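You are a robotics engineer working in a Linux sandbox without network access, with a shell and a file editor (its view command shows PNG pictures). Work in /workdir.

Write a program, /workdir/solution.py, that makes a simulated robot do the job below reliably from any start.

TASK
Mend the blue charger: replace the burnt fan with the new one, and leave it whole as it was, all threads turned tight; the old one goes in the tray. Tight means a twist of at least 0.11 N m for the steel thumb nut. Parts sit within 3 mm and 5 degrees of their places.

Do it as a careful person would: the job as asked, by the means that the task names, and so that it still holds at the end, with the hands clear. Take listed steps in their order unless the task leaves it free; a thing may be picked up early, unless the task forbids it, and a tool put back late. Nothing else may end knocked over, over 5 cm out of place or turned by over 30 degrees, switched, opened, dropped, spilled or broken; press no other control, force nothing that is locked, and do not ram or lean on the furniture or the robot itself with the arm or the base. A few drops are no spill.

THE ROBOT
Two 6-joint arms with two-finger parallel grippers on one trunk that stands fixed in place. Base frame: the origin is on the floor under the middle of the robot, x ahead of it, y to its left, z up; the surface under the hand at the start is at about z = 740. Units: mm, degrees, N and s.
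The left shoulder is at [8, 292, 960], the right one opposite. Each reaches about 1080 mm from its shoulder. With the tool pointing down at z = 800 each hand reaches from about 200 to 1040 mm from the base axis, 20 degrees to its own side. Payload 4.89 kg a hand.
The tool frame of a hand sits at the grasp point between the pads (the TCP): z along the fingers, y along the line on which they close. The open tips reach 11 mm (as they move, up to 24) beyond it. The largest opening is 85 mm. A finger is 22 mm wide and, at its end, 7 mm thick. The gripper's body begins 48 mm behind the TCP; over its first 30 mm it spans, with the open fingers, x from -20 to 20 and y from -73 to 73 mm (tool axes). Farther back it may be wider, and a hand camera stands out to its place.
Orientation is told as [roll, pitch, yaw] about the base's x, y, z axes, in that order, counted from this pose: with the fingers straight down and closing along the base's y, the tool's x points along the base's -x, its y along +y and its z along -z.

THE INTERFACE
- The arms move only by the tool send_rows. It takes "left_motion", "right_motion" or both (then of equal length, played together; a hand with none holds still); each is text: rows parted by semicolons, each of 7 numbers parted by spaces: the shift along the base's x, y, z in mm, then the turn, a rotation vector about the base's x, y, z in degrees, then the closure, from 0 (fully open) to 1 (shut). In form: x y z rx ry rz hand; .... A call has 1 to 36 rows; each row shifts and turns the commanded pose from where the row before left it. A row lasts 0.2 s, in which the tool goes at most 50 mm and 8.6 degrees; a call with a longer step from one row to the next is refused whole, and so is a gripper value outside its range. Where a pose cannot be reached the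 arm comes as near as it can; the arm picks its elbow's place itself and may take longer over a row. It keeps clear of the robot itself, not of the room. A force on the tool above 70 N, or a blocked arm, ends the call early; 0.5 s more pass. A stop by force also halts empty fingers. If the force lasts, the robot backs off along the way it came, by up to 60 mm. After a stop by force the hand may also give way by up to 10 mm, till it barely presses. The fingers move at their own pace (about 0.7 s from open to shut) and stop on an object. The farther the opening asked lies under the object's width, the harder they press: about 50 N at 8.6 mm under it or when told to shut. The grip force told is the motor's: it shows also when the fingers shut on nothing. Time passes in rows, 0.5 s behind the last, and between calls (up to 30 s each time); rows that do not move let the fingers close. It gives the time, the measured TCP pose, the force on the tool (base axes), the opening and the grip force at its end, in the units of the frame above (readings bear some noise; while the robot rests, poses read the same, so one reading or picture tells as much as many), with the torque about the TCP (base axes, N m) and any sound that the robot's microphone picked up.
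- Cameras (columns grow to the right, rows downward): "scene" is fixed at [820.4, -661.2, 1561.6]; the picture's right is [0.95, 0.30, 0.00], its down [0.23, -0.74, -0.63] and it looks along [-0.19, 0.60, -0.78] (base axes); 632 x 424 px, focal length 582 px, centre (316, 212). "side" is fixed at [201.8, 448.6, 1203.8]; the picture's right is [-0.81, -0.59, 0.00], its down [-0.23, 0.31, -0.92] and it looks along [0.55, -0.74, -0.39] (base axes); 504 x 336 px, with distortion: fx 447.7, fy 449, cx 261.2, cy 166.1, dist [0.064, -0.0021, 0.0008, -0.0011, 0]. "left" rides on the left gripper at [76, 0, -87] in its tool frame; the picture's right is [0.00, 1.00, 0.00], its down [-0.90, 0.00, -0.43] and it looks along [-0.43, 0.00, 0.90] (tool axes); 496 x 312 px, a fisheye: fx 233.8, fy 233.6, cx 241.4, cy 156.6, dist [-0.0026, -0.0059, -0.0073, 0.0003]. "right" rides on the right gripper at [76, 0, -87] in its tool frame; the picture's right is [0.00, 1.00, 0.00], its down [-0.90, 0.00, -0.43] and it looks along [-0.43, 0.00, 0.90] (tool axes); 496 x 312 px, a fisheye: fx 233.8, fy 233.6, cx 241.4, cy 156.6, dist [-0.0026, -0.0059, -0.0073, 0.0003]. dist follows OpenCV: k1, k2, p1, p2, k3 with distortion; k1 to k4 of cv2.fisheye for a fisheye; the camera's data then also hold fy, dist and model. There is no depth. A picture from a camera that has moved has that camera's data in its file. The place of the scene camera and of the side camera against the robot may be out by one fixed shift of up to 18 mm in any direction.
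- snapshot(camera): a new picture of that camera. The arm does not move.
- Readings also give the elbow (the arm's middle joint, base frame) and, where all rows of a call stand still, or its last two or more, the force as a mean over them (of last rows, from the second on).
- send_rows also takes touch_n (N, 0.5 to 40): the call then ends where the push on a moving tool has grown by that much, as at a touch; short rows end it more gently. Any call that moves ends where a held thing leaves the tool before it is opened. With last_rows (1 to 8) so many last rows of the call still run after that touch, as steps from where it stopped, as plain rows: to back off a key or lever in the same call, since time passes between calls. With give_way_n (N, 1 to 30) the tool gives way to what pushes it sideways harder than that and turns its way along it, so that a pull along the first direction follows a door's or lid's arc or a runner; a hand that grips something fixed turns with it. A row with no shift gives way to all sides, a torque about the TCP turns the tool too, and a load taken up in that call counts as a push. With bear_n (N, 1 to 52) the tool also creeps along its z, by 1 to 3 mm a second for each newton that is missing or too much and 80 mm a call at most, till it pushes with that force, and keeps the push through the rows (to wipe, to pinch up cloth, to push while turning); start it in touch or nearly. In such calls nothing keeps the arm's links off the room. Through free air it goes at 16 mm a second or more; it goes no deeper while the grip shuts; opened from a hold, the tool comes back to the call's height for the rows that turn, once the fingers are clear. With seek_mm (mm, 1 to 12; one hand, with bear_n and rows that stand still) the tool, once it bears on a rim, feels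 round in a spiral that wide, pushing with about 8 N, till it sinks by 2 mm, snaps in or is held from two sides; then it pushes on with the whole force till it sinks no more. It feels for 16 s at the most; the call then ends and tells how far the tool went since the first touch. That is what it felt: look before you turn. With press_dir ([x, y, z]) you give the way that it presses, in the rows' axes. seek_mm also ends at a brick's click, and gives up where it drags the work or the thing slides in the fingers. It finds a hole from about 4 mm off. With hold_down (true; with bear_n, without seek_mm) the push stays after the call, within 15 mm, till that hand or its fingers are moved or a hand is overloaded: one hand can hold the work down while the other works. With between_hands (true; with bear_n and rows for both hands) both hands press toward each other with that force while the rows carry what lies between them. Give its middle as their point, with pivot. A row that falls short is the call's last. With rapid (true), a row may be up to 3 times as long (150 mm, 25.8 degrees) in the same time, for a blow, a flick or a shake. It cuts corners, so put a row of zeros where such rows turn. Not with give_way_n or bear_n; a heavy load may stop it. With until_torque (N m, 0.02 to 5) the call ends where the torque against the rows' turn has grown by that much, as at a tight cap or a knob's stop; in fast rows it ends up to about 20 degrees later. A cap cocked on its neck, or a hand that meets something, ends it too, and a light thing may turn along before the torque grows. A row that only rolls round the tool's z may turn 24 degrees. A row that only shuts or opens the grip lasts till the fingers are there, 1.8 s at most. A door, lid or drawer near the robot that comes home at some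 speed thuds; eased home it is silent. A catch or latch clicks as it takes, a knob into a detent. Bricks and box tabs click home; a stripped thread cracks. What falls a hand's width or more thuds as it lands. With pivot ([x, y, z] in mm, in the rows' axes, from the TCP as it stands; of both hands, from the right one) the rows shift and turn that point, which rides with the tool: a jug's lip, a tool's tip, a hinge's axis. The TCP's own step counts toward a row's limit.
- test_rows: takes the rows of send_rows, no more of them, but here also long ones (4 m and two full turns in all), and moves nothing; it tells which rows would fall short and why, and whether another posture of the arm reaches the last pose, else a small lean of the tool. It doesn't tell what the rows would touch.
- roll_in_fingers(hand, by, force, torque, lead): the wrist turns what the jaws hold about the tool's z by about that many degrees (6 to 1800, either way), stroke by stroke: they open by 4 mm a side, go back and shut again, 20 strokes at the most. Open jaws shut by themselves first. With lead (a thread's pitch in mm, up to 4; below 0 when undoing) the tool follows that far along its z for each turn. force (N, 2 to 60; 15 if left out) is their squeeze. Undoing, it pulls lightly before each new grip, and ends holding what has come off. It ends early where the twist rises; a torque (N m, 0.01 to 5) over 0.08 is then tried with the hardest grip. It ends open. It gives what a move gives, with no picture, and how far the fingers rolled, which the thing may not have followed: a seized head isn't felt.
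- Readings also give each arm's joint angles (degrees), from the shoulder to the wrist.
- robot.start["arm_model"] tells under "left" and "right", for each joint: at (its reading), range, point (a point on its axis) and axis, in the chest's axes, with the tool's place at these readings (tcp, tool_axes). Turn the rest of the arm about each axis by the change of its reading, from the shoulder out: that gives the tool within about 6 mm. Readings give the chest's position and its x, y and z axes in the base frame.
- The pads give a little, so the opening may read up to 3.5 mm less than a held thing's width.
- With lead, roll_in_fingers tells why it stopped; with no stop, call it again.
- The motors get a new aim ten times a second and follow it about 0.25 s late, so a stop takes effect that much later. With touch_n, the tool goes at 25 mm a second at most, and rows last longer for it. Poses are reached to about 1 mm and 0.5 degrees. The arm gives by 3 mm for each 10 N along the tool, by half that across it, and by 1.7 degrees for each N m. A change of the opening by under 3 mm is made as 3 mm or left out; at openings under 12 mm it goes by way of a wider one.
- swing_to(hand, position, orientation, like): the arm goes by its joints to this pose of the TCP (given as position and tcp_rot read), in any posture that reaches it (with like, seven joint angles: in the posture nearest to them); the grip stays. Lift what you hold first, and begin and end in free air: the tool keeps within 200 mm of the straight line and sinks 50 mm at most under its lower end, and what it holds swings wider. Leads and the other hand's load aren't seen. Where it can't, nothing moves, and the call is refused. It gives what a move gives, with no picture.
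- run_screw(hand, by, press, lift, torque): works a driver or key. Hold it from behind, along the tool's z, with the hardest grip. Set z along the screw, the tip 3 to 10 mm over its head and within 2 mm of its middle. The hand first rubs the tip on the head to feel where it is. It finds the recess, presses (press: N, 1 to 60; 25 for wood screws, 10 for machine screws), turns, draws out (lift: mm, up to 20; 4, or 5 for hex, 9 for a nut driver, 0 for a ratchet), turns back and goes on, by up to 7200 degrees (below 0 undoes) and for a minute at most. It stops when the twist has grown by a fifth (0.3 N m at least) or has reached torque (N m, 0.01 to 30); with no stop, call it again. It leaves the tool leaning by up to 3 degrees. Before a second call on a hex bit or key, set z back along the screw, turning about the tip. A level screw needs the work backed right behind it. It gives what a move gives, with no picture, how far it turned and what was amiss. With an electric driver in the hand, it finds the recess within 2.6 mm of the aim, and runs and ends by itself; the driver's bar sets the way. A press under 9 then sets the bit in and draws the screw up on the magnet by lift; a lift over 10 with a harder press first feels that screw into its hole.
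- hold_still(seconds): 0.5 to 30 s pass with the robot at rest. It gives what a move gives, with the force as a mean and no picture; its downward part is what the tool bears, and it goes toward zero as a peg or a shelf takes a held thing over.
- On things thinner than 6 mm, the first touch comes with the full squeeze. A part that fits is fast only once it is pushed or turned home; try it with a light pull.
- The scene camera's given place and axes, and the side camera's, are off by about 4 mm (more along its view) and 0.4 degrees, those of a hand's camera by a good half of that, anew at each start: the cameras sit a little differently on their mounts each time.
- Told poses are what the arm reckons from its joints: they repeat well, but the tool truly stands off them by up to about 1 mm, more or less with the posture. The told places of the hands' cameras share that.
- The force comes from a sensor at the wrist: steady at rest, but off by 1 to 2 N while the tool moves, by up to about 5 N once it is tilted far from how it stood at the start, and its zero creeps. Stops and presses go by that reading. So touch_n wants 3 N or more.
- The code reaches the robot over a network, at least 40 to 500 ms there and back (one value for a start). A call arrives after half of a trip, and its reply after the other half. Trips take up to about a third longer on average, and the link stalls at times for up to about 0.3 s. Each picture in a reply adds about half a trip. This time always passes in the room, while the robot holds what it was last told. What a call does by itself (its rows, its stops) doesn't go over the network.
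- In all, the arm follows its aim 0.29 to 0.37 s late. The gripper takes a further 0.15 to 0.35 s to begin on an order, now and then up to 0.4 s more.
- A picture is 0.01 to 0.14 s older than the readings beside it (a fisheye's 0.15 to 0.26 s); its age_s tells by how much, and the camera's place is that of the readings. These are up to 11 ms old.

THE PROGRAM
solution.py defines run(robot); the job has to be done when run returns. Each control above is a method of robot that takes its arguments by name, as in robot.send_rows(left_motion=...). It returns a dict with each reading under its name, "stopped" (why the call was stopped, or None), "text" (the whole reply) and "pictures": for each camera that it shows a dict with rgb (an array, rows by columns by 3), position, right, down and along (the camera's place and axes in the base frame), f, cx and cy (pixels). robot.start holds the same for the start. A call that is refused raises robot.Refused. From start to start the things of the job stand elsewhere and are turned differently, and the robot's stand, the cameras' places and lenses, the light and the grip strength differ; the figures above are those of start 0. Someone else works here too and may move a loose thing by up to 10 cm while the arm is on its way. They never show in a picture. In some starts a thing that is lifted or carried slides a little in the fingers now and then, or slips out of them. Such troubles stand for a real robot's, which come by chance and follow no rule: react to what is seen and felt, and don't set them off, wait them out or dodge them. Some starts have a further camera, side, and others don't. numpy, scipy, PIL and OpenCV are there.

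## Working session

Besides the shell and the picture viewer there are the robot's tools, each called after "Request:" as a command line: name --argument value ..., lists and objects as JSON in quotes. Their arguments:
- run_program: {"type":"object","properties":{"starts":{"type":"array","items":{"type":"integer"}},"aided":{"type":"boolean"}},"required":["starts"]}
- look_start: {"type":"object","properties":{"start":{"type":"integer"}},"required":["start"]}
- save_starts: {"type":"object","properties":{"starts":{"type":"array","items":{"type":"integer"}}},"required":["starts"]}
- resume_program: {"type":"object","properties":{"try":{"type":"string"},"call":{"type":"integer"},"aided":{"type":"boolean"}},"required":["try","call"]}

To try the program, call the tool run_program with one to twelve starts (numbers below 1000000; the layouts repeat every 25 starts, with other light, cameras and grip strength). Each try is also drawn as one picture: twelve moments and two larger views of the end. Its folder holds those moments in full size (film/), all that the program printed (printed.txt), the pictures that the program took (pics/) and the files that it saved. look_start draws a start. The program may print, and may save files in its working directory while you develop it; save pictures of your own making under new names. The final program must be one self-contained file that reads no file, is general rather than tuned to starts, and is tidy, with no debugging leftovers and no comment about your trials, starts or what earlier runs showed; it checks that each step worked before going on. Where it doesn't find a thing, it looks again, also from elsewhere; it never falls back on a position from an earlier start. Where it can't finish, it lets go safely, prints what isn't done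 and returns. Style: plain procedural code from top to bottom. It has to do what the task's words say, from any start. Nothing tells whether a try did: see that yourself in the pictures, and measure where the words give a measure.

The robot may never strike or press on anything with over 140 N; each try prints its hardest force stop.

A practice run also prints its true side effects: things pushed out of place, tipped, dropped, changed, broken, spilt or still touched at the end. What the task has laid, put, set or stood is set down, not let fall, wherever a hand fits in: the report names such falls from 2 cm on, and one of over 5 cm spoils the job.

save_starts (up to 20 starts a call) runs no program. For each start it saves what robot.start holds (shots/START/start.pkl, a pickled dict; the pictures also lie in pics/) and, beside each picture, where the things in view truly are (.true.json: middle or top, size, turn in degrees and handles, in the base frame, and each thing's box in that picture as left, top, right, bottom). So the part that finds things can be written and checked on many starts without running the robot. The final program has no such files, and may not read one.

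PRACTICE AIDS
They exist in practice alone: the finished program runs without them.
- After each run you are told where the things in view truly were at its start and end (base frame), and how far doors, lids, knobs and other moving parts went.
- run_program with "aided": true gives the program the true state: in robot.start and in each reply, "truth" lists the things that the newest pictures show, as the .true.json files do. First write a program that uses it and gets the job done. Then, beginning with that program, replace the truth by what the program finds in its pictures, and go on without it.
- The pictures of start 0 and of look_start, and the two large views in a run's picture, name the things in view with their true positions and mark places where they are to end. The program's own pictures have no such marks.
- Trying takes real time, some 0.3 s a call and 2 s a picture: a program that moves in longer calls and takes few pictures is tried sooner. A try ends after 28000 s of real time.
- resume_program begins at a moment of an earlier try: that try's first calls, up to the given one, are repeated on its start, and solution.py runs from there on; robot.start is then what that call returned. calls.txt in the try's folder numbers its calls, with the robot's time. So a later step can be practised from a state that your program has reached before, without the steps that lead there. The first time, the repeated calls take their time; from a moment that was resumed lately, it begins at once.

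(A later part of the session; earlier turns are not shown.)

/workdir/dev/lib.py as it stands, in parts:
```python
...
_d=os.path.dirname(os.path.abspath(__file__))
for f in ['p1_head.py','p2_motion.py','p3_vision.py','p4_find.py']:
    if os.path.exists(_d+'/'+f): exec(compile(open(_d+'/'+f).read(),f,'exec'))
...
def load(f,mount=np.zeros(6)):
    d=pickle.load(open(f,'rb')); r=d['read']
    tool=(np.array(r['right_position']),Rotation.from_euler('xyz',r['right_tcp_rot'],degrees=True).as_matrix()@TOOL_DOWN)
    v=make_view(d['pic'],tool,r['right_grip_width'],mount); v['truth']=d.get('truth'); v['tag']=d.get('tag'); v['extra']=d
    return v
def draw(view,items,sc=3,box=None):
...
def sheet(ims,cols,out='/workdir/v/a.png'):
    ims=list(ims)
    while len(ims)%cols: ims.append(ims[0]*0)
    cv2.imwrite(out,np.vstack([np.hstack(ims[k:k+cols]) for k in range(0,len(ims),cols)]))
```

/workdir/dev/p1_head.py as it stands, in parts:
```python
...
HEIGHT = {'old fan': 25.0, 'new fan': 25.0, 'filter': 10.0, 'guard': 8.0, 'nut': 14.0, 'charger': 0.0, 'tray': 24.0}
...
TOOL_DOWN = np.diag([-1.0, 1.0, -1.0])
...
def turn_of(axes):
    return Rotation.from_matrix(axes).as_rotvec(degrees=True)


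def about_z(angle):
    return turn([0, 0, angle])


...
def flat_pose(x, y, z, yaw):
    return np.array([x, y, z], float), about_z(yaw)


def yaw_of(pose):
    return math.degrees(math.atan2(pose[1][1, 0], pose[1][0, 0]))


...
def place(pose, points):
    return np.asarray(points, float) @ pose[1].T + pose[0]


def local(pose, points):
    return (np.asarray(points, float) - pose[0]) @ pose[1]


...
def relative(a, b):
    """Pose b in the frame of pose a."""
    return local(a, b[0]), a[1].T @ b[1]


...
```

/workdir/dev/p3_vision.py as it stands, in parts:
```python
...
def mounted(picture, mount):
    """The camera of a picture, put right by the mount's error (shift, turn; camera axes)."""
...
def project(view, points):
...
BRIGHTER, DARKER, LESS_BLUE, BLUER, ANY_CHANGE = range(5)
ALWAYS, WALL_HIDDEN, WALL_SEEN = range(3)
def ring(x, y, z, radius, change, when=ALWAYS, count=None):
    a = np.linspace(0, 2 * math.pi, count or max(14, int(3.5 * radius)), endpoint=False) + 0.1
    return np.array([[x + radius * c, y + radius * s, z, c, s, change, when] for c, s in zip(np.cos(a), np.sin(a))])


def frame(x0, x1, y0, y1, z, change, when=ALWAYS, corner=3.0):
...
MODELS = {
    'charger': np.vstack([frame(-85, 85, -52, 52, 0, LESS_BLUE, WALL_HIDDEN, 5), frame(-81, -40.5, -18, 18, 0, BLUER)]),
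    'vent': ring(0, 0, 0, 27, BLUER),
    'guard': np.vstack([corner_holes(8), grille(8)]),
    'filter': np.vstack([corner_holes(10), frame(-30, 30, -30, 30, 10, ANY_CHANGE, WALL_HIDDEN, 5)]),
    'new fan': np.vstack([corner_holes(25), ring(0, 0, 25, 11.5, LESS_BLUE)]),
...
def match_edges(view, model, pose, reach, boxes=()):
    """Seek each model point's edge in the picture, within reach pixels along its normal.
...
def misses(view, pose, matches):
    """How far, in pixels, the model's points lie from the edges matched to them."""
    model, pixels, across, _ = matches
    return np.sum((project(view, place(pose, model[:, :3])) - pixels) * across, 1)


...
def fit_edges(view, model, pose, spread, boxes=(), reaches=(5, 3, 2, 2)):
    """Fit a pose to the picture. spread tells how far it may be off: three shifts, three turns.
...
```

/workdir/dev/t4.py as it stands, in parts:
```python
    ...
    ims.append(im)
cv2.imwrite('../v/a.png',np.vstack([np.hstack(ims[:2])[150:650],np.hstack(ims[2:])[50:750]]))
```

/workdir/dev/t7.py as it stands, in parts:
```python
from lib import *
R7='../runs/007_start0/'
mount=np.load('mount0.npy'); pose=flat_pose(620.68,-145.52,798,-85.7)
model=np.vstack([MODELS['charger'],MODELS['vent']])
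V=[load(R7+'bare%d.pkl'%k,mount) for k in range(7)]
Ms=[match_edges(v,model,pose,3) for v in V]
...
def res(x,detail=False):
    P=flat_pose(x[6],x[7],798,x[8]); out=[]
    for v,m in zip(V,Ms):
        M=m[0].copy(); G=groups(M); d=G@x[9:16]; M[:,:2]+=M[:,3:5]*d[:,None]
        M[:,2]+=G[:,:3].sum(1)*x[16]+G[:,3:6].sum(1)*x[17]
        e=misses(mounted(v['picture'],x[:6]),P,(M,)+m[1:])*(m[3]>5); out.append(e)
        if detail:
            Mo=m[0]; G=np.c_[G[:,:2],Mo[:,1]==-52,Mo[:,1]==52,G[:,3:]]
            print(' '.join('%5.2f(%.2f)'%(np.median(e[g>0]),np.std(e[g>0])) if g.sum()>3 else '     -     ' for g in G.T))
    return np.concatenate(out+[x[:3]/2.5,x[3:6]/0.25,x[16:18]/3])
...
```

```bash
cd /workdir/dev; cat > t8.py <<'EOF'
from lib import *
R7='../runs/007_start0/'
mount=np.load('mount0.npy'); pose=flat_pose(620.74,-145.41,798,-85.65)
model=np.vstack([frame(-80.6,-40.4,-18,18,0,BLUER),ring(0,0,0,26.5,BLUER)])
V=[load(R7+'bare%d.pkl'%k,mount) for k in range(7)]+[load(R7+'new_held1.pkl',mount)]
Ms=[match_edges(v,model,pose,3,[(v['tool'],(-31,-31,-5),(40,31,28))] if k==7 else []) for k,v in enumerate(V)]
def groups(M):
    return np.array([(M[:,0]==-80.6)&(M[:,3]==-1),M[:,0]==-40.4,abs(M[:,1])==18,abs(np.hypot(M[:,0],M[:,1])-26.5)<.01]).T*1.0
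def res(x,detail=False):
    P=flat_pose(x[6],x[7],798,x[8]); out=[]
    for v,m in zip(V,Ms):
        M=m[0].copy(); G=groups(M); d=G@x[9:13]; M[:,:2]+=M[:,3:5]*d[:,None]
        M[:,2]+=G[:,3]*x[13]
        e=misses(mounted(v['picture'],x[:6]),P,(M,)+m[1:])*(m[3]>5); out.append(e)
        if detail:
            Mo=m[0]; k=G[:,3]>0; G=np.c_[G[:,:2],Mo[:,1]==-18,Mo[:,1]==18]
            A=np.c_[m[2],np.ones(len(e))][k]; c=np.linalg.lstsq(A,e[k],rcond=None)[0]
            print(' '.join('%5.2f(%.2f)'%(np.median(e[g>0]),np.std(e[g>0])) if g.sum()>3 else '     -     ' for g in G.T),c,np.std(e[k]-A@c).round(2))
    return np.concatenate(out+[x[:3]/2.5,x[3:6]/0.25,x[13:]/3])
s=least_squares(res,np.r_[mount,pose[0][:2],yaw_of(pose),np.zeros(5)],loss='soft_l1',f_scale=0.3)
print(s.x,np.sqrt(np.mean(s.fun**2)))
res(s.x,True)
mount=s.x[:6]; np.save('mount0.npy',mount)
pose=flat_pose(*s.x[6:8],798,s.x[8])
import matplotlib; matplotlib.use('Agg'); import matplotlib.pyplot as plt
fig,ax=plt.subplots(1,4,figsize=(15,4))
for k in range(7):
    v=load(R7+'bare%d.pkl'%k,mount)
    m=match_edges(v,frame(-85,85,-52,52,0,LESS_BLUE,WALL_HIDDEN,8),pose,4); M=m[0]
    e=misses(v,pose,m)
    sc=np.sum((project(v,place(pose,M[:,:3]+np.c_[M[:,3:5],0*M[:,0]]))-project(v,place(pose,M[:,:3])))*m[2],1); e=-e/sc
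    eye=local(pose,v['pose'][0]); tan=np.sum((M[:,:2]-eye[:2])*M[:,3:5],1)/eye[2]
    for a,g in zip(ax,[M[:,0]==-85,M[:,0]==85,M[:,1]==-52,M[:,1]==52]): a.plot(tan[g]+np.linspace(-.02,.02,g.sum()),e[g],'.'); a.set_ylim(-1.5,2.5); a.grid(True)
plt.tight_layout(); plt.savefig('../v/a.png',dpi=80)
EOF
python3 t8.py
```

```text
[  -0.68    2.41    2.52   -0.32    0.17   -0.02  620.85 -145.31  -85.72    0.36   -0.14    0.15    0.17    0.19] 0.26273564982133624
-0.14(0.11)  0.24(0.20)  0.11(0.12) -0.20(0.10) [ 0.14 -0.11  0.  ] 0.21
-0.22(0.07) -0.14(0.11) -0.19(0.14)  0.20(0.14) [-0.19  0.08 -0.03] 0.25
 0.17(0.06)  0.07(0.10)  0.01(0.15) -0.12(0.14) [0.07 0.16 0.03] 0.23
-0.04(0.14)  0.23(0.16)  0.07(0.12) -0.02(0.17) [-0.09 -0.1  -0.08] 0.25
     -      -0.21(0.07) -0.26(0.14)  0.57(0.10) [ 0.29 -0.03  0.06] 0.22
 0.14(0.14)  0.05(0.13)  0.23(0.18) -0.14(0.14) [-0.15  0.27  0.  ] 0.24
 0.15(0.08) -0.08(0.14) -0.13(0.15)  0.09(0.13) [-0.07 -0.02 -0.07] 0.24
     -           -           -           -      [ 0.07 -0.2   0.03] 0.2Traceback (most recent call last):
  File "/workdir/dev/t8.py", line 25, in <module>
    import matplotlib; matplotlib.use('Agg'); import matplotlib.pyplot as plt
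    ^^^^^^^^^^^^^^^^^
ModuleNotFoundError: No module named 'matplotlib'
```

```bash
cd /workdir/dev; python3 - <<'EOF'
s=open('t8.py').read()
s=s[:s.index('import matplotlib')]+'''
rows=[[],[],[],[]]
for k in range(7):
    v=load(R7+'bare%d.pkl'%k,mount)
    P,_,_=fit_edges(v,np.vstack([frame(-81,-40.5,-18.15,18.15,0,BLUER),ring(0,0,0,26.7,BLUER)]),pose,[1,1,0,0,0,0.05])
    m=match_edges(v,frame(-85,85,-52,52,0,LESS_BLUE,WALL_HIDDEN,8),P,4); M=m[0]
    e=misses(v,P,m)
    sc=np.sum((project(v,place(P,M[:,:3]+np.c_[M[:,3:5],0*M[:,0]]))-project(v,place(P,M[:,:3])))*m[2],1); e=-e/sc
    eye=local(P,v['pose'][0]); tan=np.sum((M[:,:2]-eye[:2])*M[:,3:5],1)/eye[2]
    for a,g in zip(rows,[M[:,0]==-85,M[:,0]==85,M[:,1]==-52,M[:,1]==52]):
        if g.sum()>5: a.append((round(tan[g].mean(),2),round(np.median(e[g]),2),round(e[g].std(),2)))
for r in rows: print(np.array(sorted(r)).tolist())
'''
open('t8.py','w').write(s)
EOF
python3 t8.py | tail -4
```

```text
[[0.53, 0.88, 0.15], [0.57, 0.94, 0.17], [0.59, 0.64, 0.14], [0.64, 0.74, 0.1], [0.95, 0.45, 0.24], [0.97, 0.5, 0.19]]
[[0.07, 2.31, 0.07], [0.08, 2.22, 0.09], [0.19, 1.9, 0.13], [0.45, 1.19, 0.09], [0.49, 1.19, 0.15], [0.65, 0.43, 0.12]]
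[[0.06, 2.43, 0.11], [0.25, 1.29, 0.14], [0.29, 1.01, 0.09], [0.32, 0.84, 0.12], [0.32, 0.92, 0.14], [0.34, 0.84, 0.08], [0.56, 0.22, 0.53]]
[[0.06, 2.28, 0.18], [0.23, 1.21, 0.24], [0.28, 0.91, 0.28], [0.31, 0.75, 0.39], [0.32, 0.68, 0.36], [0.33, 0.43, 0.18], [0.57, -0.1, 0.32]]
```

```bash
cd /workdir/dev; python3 - <<'EOF'
s=open('p3_vision.py').read()
s=s.replace("""    'charger': np.vstack([frame(-85, 85, -52, 52, 0, LESS_BLUE, WALL_HIDDEN, 5), frame(-81, -40.5, -18, 18, 0, BLUER)]),
    'vent': ring(0, 0, 0, 27, BLUER),""","""    'case': frame(-87.7, 87.7, -54.0, 54.0, -4, LESS_BLUE, WALL_HIDDEN, 7),
    'label': frame(-81, -40.5, -18.15, 18.15, 0, BLUER),
    'vent': ring(0, 0, 0.2, 26.7, BLUER),""")
open('p3_vision.py','w').write(s)
EOF
cat > t9.py <<'EOF'
from lib import *
R3='../runs/003_start0/';R5='../runs/005_start0/';R6='../runs/006_start0/';R7='../runs/007_start0/'
mount=np.load('mount0.npy')
ims=[]
def go(f,name,guess,held=False):
    v=load(f+'.pkl',mount)
    if held: g=(v['tool'][0]+[0,0,guess],about_z(yaw_of(v['tool'])))
    else: g=flat_pose(*guess)
    p3,q,n=fit_edges(v,MODELS[name],g,[2,2,0,0,0,2])
    p6,q6,n6=fit_edges(v,MODELS[name],p3,[2,2,2,3,3,2],reaches=(2,2))
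    if held: 
        T=(v['tool'][0],v['tool'][1]@TOOL_DOWN); p3r,p6r=relative(T,p3),relative(T,p6)
    else: p3r,p6r=p3,p6
    print('%-14s'%f.split('/')[-1],p3r[0],'%.2f'%yaw_of(p3r),'%.2f %d'%(q,n),'| 6dof',p6r[0],turn_of(about_z(-yaw_of(p6r))@p6r[1])[:2],'%.2f %.2f'%(yaw_of(p6r),q6))
    c=project(v,place(p6,[0,0,HEIGHT[name]])).astype(int)
    ims.append(cv2.copyMakeBorder(draw(v,[(MODELS[name],p6,[])],3),300,300,300,300,0)[c[1]*3+100:c[1]*3+500,c[0]*3+100:c[0]*3+500])
for k in (1,2,3): go(R3+'b%d'%k,'guard',(621.5,-145.5,833,-86))
for k in ('guard_on0','guard_at','guard_shut'): go(R6+k,'guard',(621,-145.5,833,-86))
for k in ('guard_shut','guard_held0','guard_held1','guard_held2'): go(R6+k,'guard',-21.3,True)
for k in ('guard_mat0','guard_mat1'): go(R6+k,'guard',(750,-300,742,-86))
for k in ('after_guard','filter_at','filter_shut'): go(R6+k,'filter',(621,-145.5,823,-86))
for k in ('filter_shut','filter_held0','filter_held1','filter_held2'): go(R6+k,'filter',-21.5,True)
for k in ('filter_mat0','filter_mat1'): go(R6+k,'filter',(750,-200,742,-86))
for k in ('after_filter','old_at'): go(R6+k,'old fan',(621,-145.5,798,-86))
for k in (R3+'c1',R3+'c2',R7+'new_mat0',R7+'new_at',R7+'new_shut'): go(k,'new fan',(823.8,-56.5,742,-100))
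for k in ('new_shut','new_held0','new_held1','new_held2'): go(R7+k,'new fan',-27.2,True)
sheet([ims[k] for k in (1,5,7,9,14,16,22,27,30)],5)
EOF
python3 t9.py
```

```text
b1             [ 621.34 -144.9   833.  ] -85.79 0.87 347 | 6dof [ 621.28 -144.88  833.1 ] [-0.    0.19] -85.72 0.87
b2             [ 620.68 -144.46  833.  ] -85.91 0.92 367 | 6dof [ 620.74 -144.51  833.08] [ 0.48 -0.09] -86.01 0.92
b3             [ 621.43 -145.57  833.  ] -85.82 0.90 358 | 6dof [ 621.38 -145.47  833.14] [-0.38  0.24] -85.86 0.90
guard_on0      [ 622.04 -144.9   833.  ] -85.89 0.89 356 | 6dof [ 622.13 -145.32  833.83] [0.42 0.19] -85.99 0.92
guard_at       [ 621.23 -145.42  833.  ] -85.82 0.93 371 | 6dof [ 621.25 -145.52  833.2 ] [0.18 0.24] -85.92 0.94
guard_shut     [ 621.34 -145.43  833.  ] -85.80 0.93 372 | 6dof [ 621.39 -145.6   833.23] [ 0.33 -0.05] -85.89 0.93
guard_shut     [  0.57  -0.06 -21.3 ] -179.79 0.93 370 | 6dof [  0.41  -0.1  -21.07] [ 0.56 -0.05] -179.90 0.93
guard_held0    [  0.64   0.35 -21.3 ] -179.66 0.70 281 | 6dof [  0.34   0.35 -20.91] [ 0.28 -0.12] -179.75 0.69
guard_held1    [  0.67   0.03 -21.3 ] -179.61 0.67 267 | 6dof [  0.37   0.01 -20.89] [ 0.4  -0.17] -179.70 0.67
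guard_held2    [  1.17   0.11 -21.3 ] -179.63 0.57 228 | 6dof [  0.76   0.09 -20.76] [ 0.38 -0.14] -179.73 0.57
guard_mat0     [ 749.94 -298.91  742.  ] -85.72 0.97 390 | 6dof [ 749.98 -299.23  742.47] [ 0.03 -0.03] -85.74 0.98
guard_mat1     [ 749.89 -299.16  742.  ] -85.77 0.99 396 | 6dof [ 749.89 -299.14  742.02] [0.05 0.2 ] -85.78 0.99
after_guard    [ 620.62 -145.23  823.  ] -85.77 0.94 149 | 6dof [ 620.6  -145.19  822.95] [-0.08  0.04] -85.76 0.94
filter_at      [ 620.57 -145.25  823.  ] -85.76 0.90 119 | 6dof [ 620.58 -145.31  823.11] [0.06 0.  ] -85.79 0.89
filter_shut    [ 621.06 -145.07  823.  ] -85.60 0.90 90 | 6dof [ 621.09 -145.1   823.  ] [ 0.3  -0.09] -85.67 0.90
filter_shut    [  0.94   0.11 -21.5 ] -179.60 0.90 90 | 6dof [  0.93   0.07 -21.49] [ 0.47 -0.07] -179.67 0.89
filter_held0   [  0.12   0.13 -21.5 ] -179.58 0.97 122 | 6dof [  0.69   0.1  -22.25] [0.55 0.02] -179.67 0.97
filter_held1   [  0.7    0.01 -21.5 ] -179.57 1.00 100 | 6dof [  0.82  -0.02 -21.66] [0.46 0.1 ] -179.64 1.00
filter_held2   [  0.25   0.26 -21.5 ] -179.56 1.00 109 | 6dof [  0.58   0.22 -21.96] [ 0.48 -0.01] -179.65 0.99
filter_mat0    [ 749.43 -199.53  742.  ] -85.63 1.00 132 | 6dof [ 749.43 -199.45  741.88] [ 0.15 -0.02] -85.67 1.00
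filter_mat1    [ 749.71 -199.7   742.  ] -85.66 1.00 158 | 6dof [ 749.69 -199.44  741.59] [ 0.03 -0.13] -85.65 1.00
after_filter   [ 620.73 -145.26  798.  ] -85.61 0.81 65 | 6dof [ 620.82 -145.66  798.29] [-0.03 -0.9 ] -85.40 0.80
old_at         [ 620.47 -145.28  798.  ] -85.63 0.80 32 | 6dof [ 620.53 -145.17  796.96] [ 0.35 -0.7 ] -85.83 0.88
c1             [823.51 -55.61 742.  ] -100.33 0.79 95 | 6dof [823.86 -55.67 741.09] [-0.24 -0.11] -100.32 0.84
c2             [823.53 -55.58 742.  ] -99.93 0.82 98 | 6dof [823.58 -54.75 741.  ] [-0.26  0.54] -99.83 0.81
new_mat0       [823.56 -55.22 742.  ] -99.78 0.83 100 | 6dof [823.56 -55.19 741.97] [-0.03  0.05] -99.75 0.84
new_at         [823.13 -55.55 742.  ] -99.68 0.61 49 | 6dof [823.05 -56.44 740.23] [ 0.02 -2.89] -99.70 0.94
new_shut       [824.44 -55.93 742.  ] -100.07 0.65 52 | 6dof [824.35 -56.8  740.2 ] [ 0.38 -2.84] -100.12 0.90
new_shut       [  1.07   0.1  -27.2 ] -179.96 0.65 52 | 6dof [  0.15   0.28 -29.07] [-0.34 -2.87] -179.75 0.91
new_held0      [  1.36   0.01 -27.2 ] -179.98 0.64 51 | 6dof [  0.47   0.22 -29.  ] [-0.35 -2.75] -179.74 0.95
new_held1      [  0.85  -0.35 -27.2 ] 179.77 0.61 49 | 6dof [  0.08   0.08 -29.02] [-0.23 -2.96] -179.67 0.93
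new_held2      [  0.97  -0.06 -27.2 ] 179.59 0.57 46 | 6dof [  0.15  -0.16 -28.97] [ 0.65 -2.93] 179.71 0.90
```

View /workdir/v/a.png

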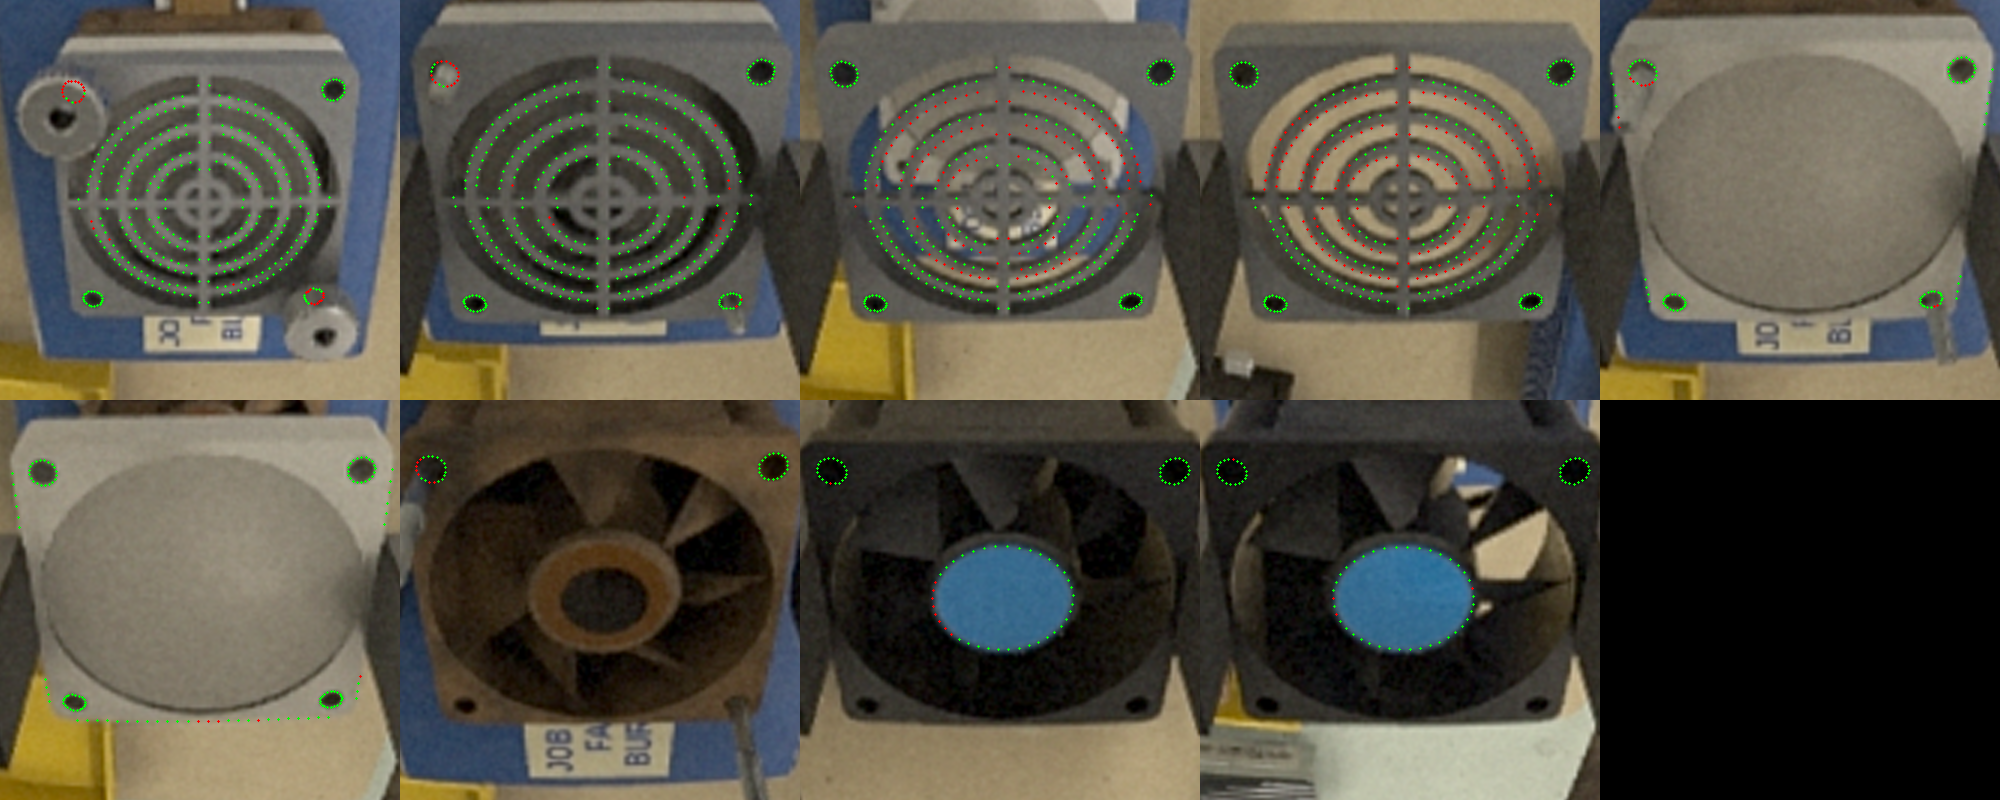

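```bash
cd /workdir; ls; ls dev runs; cat dev/p1_head.py; cat dev/p3_vision.py
```

```text
dev
pics
runs
shots
solution.py
start0
v
dev:
base.py
crop.py
e1.py
e2.py
e3.py
e4.py
e5.py
e6.py
lib.py
mount0.npy
p1_head.py
p3_vision.py
show.py
t1.py
t2.py
t3.py
t4.py
t5.py
t6.py
t7.py
t8.py
t9.py

runs:
003_start0
004_start0
005_start0
006_start0
007_start0
008_start0
"""Replace the burnt fan of the blue charger, with the right arm and its hand camera.

Lengths are in mm and angles in degrees. A pose is a pair (place, axes). The frame of a
part lies in the middle of its underside, that of the charger in the middle of its top;
x points to the plug and its socket.
"""
import math

import cv2
import numpy as np
from scipy.optimize import least_squares
from scipy.spatial.transform import Rotation

MAT_Z = 742.0
DECK_Z = MAT_Z + 56.0
STUD_Z = DECK_Z + 51.5
STUDS = ((-25.0, -25.0, 0.0), (25.0, 25.0, 0.0))
HEIGHT = {'old fan': 25.0, 'new fan': 25.0, 'filter': 10.0, 'guard': 8.0, 'nut': 14.0, 'charger': 0.0, 'tray': 24.0}
SEAT_Z = {'old fan': DECK_Z, 'new fan': DECK_Z, 'filter': DECK_Z + 25, 'guard': DECK_Z + 35, 'nut': DECK_Z + 43}
TRAVEL_Z = 900.0
TOOL_DOWN = np.diag([-1.0, 1.0, -1.0])

state = {}


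class Failed(Exception):
    """A step could not be done."""


# ---------------------------------------------------------------- geometry

def turn(rotvec):
    return Rotation.from_rotvec(np.asarray(rotvec, float), degrees=True).as_matrix()


def turn_of(axes):
    return Rotation.from_matrix(axes).as_rotvec(degrees=True)


def about_z(angle):
    return turn([0, 0, angle])


def wrap(angle, period=360.0):
    return (angle + period / 2) % period - period / 2


def flat_pose(x, y, z, yaw):
    return np.array([x, y, z], float), about_z(yaw)


def yaw_of(pose):
    return math.degrees(math.atan2(pose[1][1, 0], pose[1][0, 0]))


def tilt_of(pose):
    return math.degrees(math.acos(min(1.0, abs(pose[1][2, 2]))))


def place(pose, points):
    return np.asarray(points, float) @ pose[1].T + pose[0]


def local(pose, points):
    return (np.asarray(points, float) - pose[0]) @ pose[1]


def compose(a, b):
    return place(a, b[0]), a[1] @ b[1]


def relative(a, b):
    """Pose b in the frame of pose a."""
    return local(a, b[0]), a[1].T @ b[1]


def tip_reach(width):
    """How far the finger tips stand beyond the TCP at this opening."""
    return float(np.interp(width, [0, 18, 25, 40, 60, 70, 85], [23.7, 23.6, 23.3, 21.9, 18.4, 15.8, 11.0]))


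# ---------------------------------------------------------------- cameras

def mounted(picture, mount):
    """The camera of a picture, put right by the mount's error (shift, turn; camera axes)."""
    axes = Rotation.from_matrix(np.array([picture['right'], picture['down'], picture['along']]).T).as_matrix()
    return {'pose': (np.array(picture['position']) + axes @ mount[:3], axes @ turn(mount[3:])),
            'focal': np.array([picture['f'], picture.get('fy', picture['f'])]),
            'centre': np.array([picture['cx'], picture['cy']]),
            'fisheye': picture.get('model') == 'fisheye',
            'dist': np.array(picture.get('dist', np.zeros(5)), float)}


def make_view(picture, tool, width, mount):
    """A picture with its camera, the hand's pose and the channels that edges are sought in."""
    view = mounted(picture, mount)
    rgb = picture['rgb'].astype(np.float32)
    smooth = cv2.GaussianBlur(rgb, (0, 0), 0.6)
    grey = smooth.mean(2)
    view.update(picture=picture, tool=tool, width=width, rgb=rgb,
                channels=np.dstack([grey, smooth[..., 2] - smooth[..., 0], smooth[..., 1] - grey]))
    return view


def project(view, points):
    q = local(view['pose'], points)
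    k = view['dist']
    if view['fisheye']:
        r = np.hypot(q[..., 0], q[..., 1]) + 1e-9
        t = np.arctan2(r, q[..., 2])
        s = t * t
        scale = np.where(t < 1.4, t * (1 + s * (k[0] + s * (k[1] + s * (k[2] + s * k[3])))), 9.0) / r
        uv = q[..., :2] * scale[..., None]
    else:
        uv = q[..., :2] / np.maximum(q[..., 2:], 1.0)
        u, v = uv[..., 0], uv[..., 1]
        s = np.minimum(u * u + v * v, 3.0)
        radial = 1 + s * (k[0] + s * (k[1] + s * k[4]))
        uv = np.stack([u * radial + 2 * k[2] * u * v + k[3] * (s + 2 * u * u),
                       v * radial + k[2] * (s + 2 * v * v) + 2 * k[3] * u * v], -1)
    return uv * view['focal'] + view['centre']


def sample(image, uv):
    uv = uv.astype(np.float32)
    return cv2.remap(image, uv[..., 0], uv[..., 1], cv2.INTER_CUBIC, borderMode=cv2.BORDER_REPLICATE)


def behind_box(view, points, pose, low, high):
    """Which points a box (corners low and high in the frame of pose) hides from the camera."""
    eye = local(pose, view['pose'][0])
    ray = local(pose, points) - eye
    ray = np.where(np.abs(ray) < 1e-9, 1e-9, ray)
    a, b = (np.array(low) - eye) / ray, (np.array(high) - eye) / ray
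    enter, leave = np.minimum(a, b).max(-1), np.maximum(a, b).min(-1)
    return (enter < leave) & (enter < 1) & (leave > 0)


def visible(view, points, boxes=()):
    """Which points lie in the picture, with neither the gripper nor one of the boxes before them."""
    uv = project(view, points)
    rows, cols = view['rgb'].shape[:2]
    seen = (uv[..., 0] > 4) & (uv[..., 0] < cols - 5) & (uv[..., 1] > 4) & (uv[..., 1] < rows - 5)
    seen &= np.linalg.norm((uv - view['centre']) / view['focal'], axis=-1) < 1.0
    gap, tip = view['width'] / 2 - 0.5, tip_reach(view['width']) + 2
    hand = [((-13, gap, -50), (13, gap + 12, tip)), ((-21, gap + 3, -70), (21, 82, tip - 30))]
    hand += [((a[0], -b[1], a[2]), (b[0], -a[1], b[2])) for a, b in hand] + [((-24, -82, -90), (24, 82, -40))]
    for box in [(view['tool'], low, high) for low, high in hand] + list(boxes):
        seen &= ~behind_box(view, points, *box)
    return seen


def plane_grid(pose, half, step):
    """Points of a square patch of a pose's xy plane; x runs along the columns, y along the rows."""
    ticks = np.arange(-half, half + step / 2, step)
    x, y = np.meshgrid(ticks, ticks)
    return place(pose, np.stack([x, y, np.zeros_like(x)], -1))


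# ---------------------------------------------------------------- edge models
# A row of a model is one point of an edge: place (3), normal in the part's plane (2), how the
# picture changes along that normal, and when the edge counts.

BRIGHTER, DARKER, LESS_BLUE, BLUER, ANY_CHANGE = range(5)
ALWAYS, WALL_HIDDEN, WALL_SEEN = range(3)


def ring(x, y, z, radius, change, when=ALWAYS, count=None):
    a = np.linspace(0, 2 * math.pi, count or max(14, int(3.5 * radius)), endpoint=False) + 0.1
    return np.array([[x + radius * c, y + radius * s, z, c, s, change, when] for c, s in zip(np.cos(a), np.sin(a))])


def frame(x0, x1, y0, y1, z, change, when=ALWAYS, corner=3.0):
    rows = []
    for x in np.arange(x0 + corner, x1 - corner + 0.01, 2.0):
        rows += [[x, y0, z, 0, -1, change, when], [x, y1, z, 0, 1, change, when]]
    for y in np.arange(y0 + corner, y1 - corner + 0.01, 2.0):
        rows += [[x0, y, z, -1, 0, change, when], [x1, y, z, 1, 0, change, when]]
    return np.array(rows)


def corner_holes(z):
    return np.vstack([ring(x, y, z, 2.2, BRIGHTER, count=20) for x in (-25, 25) for y in (-25, 25)])


def grille(z):
    rows = np.vstack([ring(0, 0, z, r + side, DARKER if side > 0 else BRIGHTER) for r in (11, 17, 23) for side in (-1, 1)])
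    rows = rows[np.abs(rows[:, :2]).min(1) > 2.5]
    bars = []
    for along in (-26, -20, -14, -8, 8, 14, 20, 26):
        for side in (-1, 1):
            bars += [[along, side, z, 0, side, DARKER, ALWAYS], [side, along, z, side, 0, DARKER, ALWAYS]]
    return np.vstack([rows, bars])


MODELS = {
    'case': frame(-87.7, 87.7, -54.0, 54.0, -4, LESS_BLUE, WALL_HIDDEN, 7),
    'label': frame(-81, -40.5, -18.15, 18.15, 0, BLUER),
    'vent': ring(0, 0, 0.2, 26.7, BLUER),
    'guard': np.vstack([corner_holes(8), grille(8)]),
    'filter': np.vstack([corner_holes(10), frame(-30, 30, -30, 30, 10, ANY_CHANGE, WALL_HIDDEN, 5)]),
    'new fan': np.vstack([corner_holes(25), ring(0, 0, 25, 11.5, LESS_BLUE)]),
    'old fan': corner_holes(25),
    'nut': np.vstack([ring(0, 0, 14, 2.4, BRIGHTER, count=20), ring(0, 0, 14, 8, ANY_CHANGE, WALL_HIDDEN)]),
}


def match_edges(view, model, pose, reach, boxes=()):
    """Seek each model point's edge in the picture, within reach pixels along its normal.

    Gives the rows of the model that are in sight, their pixels, the normals there and the edges' strengths."""
    points = place(pose, model[:, :3])
    normals = np.column_stack([model[:, 3:5], np.zeros(len(model))]) @ pose[1].T
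    facing = np.sum((view['pose'][0] - points) * normals, 1)
    use = visible(view, points + 1.5 * normals, boxes) & visible(view, points - 1.5 * normals, boxes)
    use &= np.choose(model[:, 6].astype(int), [True, facing < 0, facing > 10])
    model, points, normals = model[use], points[use], normals[use]
    if not len(model):
        return model, np.zeros((0, 2)), np.zeros((0, 2)), np.zeros(0)
    uv = project(view, points)
    across = (project(view, points + 0.2 * np.cross(pose[1][:, 2], normals)) - uv)[:, ::-1] * [1, -1]
    across *= np.sign(np.sum(across * (project(view, points + 0.2 * normals) - uv), 1))[:, None]
    across /= np.linalg.norm(across, axis=1, keepdims=True) + 1e-12
    steps = np.arange(-reach - 0.75, reach + 0.76, 0.25)
    profile = sample(view['channels'], uv[:, None] + steps[None, :, None] * across[:, None])
    slope = profile[:, 4:] - profile[:, :-4]
    steps = steps[2:-2]
    any_change = np.sqrt(slope[..., 0] ** 2 + slope[..., 1] ** 2)
    response = np.choose(model[:, 5:6].astype(int), [slope[..., 0], -slope[..., 0], -slope[..., 1], slope[..., 1], any_change])
    peak = (response[:, 1:-1] >= response[:, :-2]) & (response[:, 1:-1] >= response[:, 2:])
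    score = np.where(peak, response[:, 1:-1] * (1 - 0.4 * (steps[1:-1] / reach) ** 2), 0)
    best, rows = score.argmax(1) + 1, np.arange(len(model))
    before, top, after = (response[rows, best + k] for k in (-1, 0, 1))
    shift = steps[best] + 0.25 * np.clip(0.5 * (after - before) / (2 * top - before - after + 1e-6), -1, 1)
    return model, uv + shift[:, None] * across, across, np.where(score.max(1) > 0, top, 0)


def misses(view, pose, matches):
    """How far, in pixels, the model's points lie from the edges matched to them."""
    model, pixels, across, _ = matches
    return np.sum((project(view, place(pose, model[:, :3])) - pixels) * across, 1)


def nudged(pose, change):
    return pose[0] + change[:3], turn(change[3:]) @ pose[1]


def fit_edges(view, model, pose, spread, boxes=(), reaches=(5, 3, 2, 2)):
    """Fit a pose to the picture. spread tells how far it may be off: three shifts, three turns.

    Gives the pose, the share of the points in sight that found their edge, and their number."""
    spread = np.maximum(np.array(spread, float), 1e-3)
    change = np.zeros(6)
    for reach in reaches:
        matches = match_edges(view, model, nudged(pose, change), reach, boxes)
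        if len(matches[0]) < 8:
            return pose, 0.0, 0
        trust = np.clip(matches[3] / 8, 0, 1) ** 2
        for width in (reach, 0.6 * reach, 0.45 * reach):
            miss = misses(view, nudged(pose, change), matches)
            jacobian = np.column_stack([(misses(view, nudged(pose, change + 0.01 * e), matches) - miss) / 0.01 for e in np.eye(6)])
            weight = trust * np.clip(1 - (miss / (1.5 * width)) ** 2, 0, 1) ** 2 / 0.4 ** 2
            normal = jacobian.T @ (weight[:, None] * jacobian) + np.diag(spread ** -2)
            change -= np.linalg.solve(normal, jacobian.T @ (weight * miss) + change / spread ** 2)
    pose = nudged(pose, change)
    good = (np.abs(misses(view, pose, matches)) < 0.8) & (matches[3] > 2)
    return pose, float(good.mean()), int(good.sum())
```

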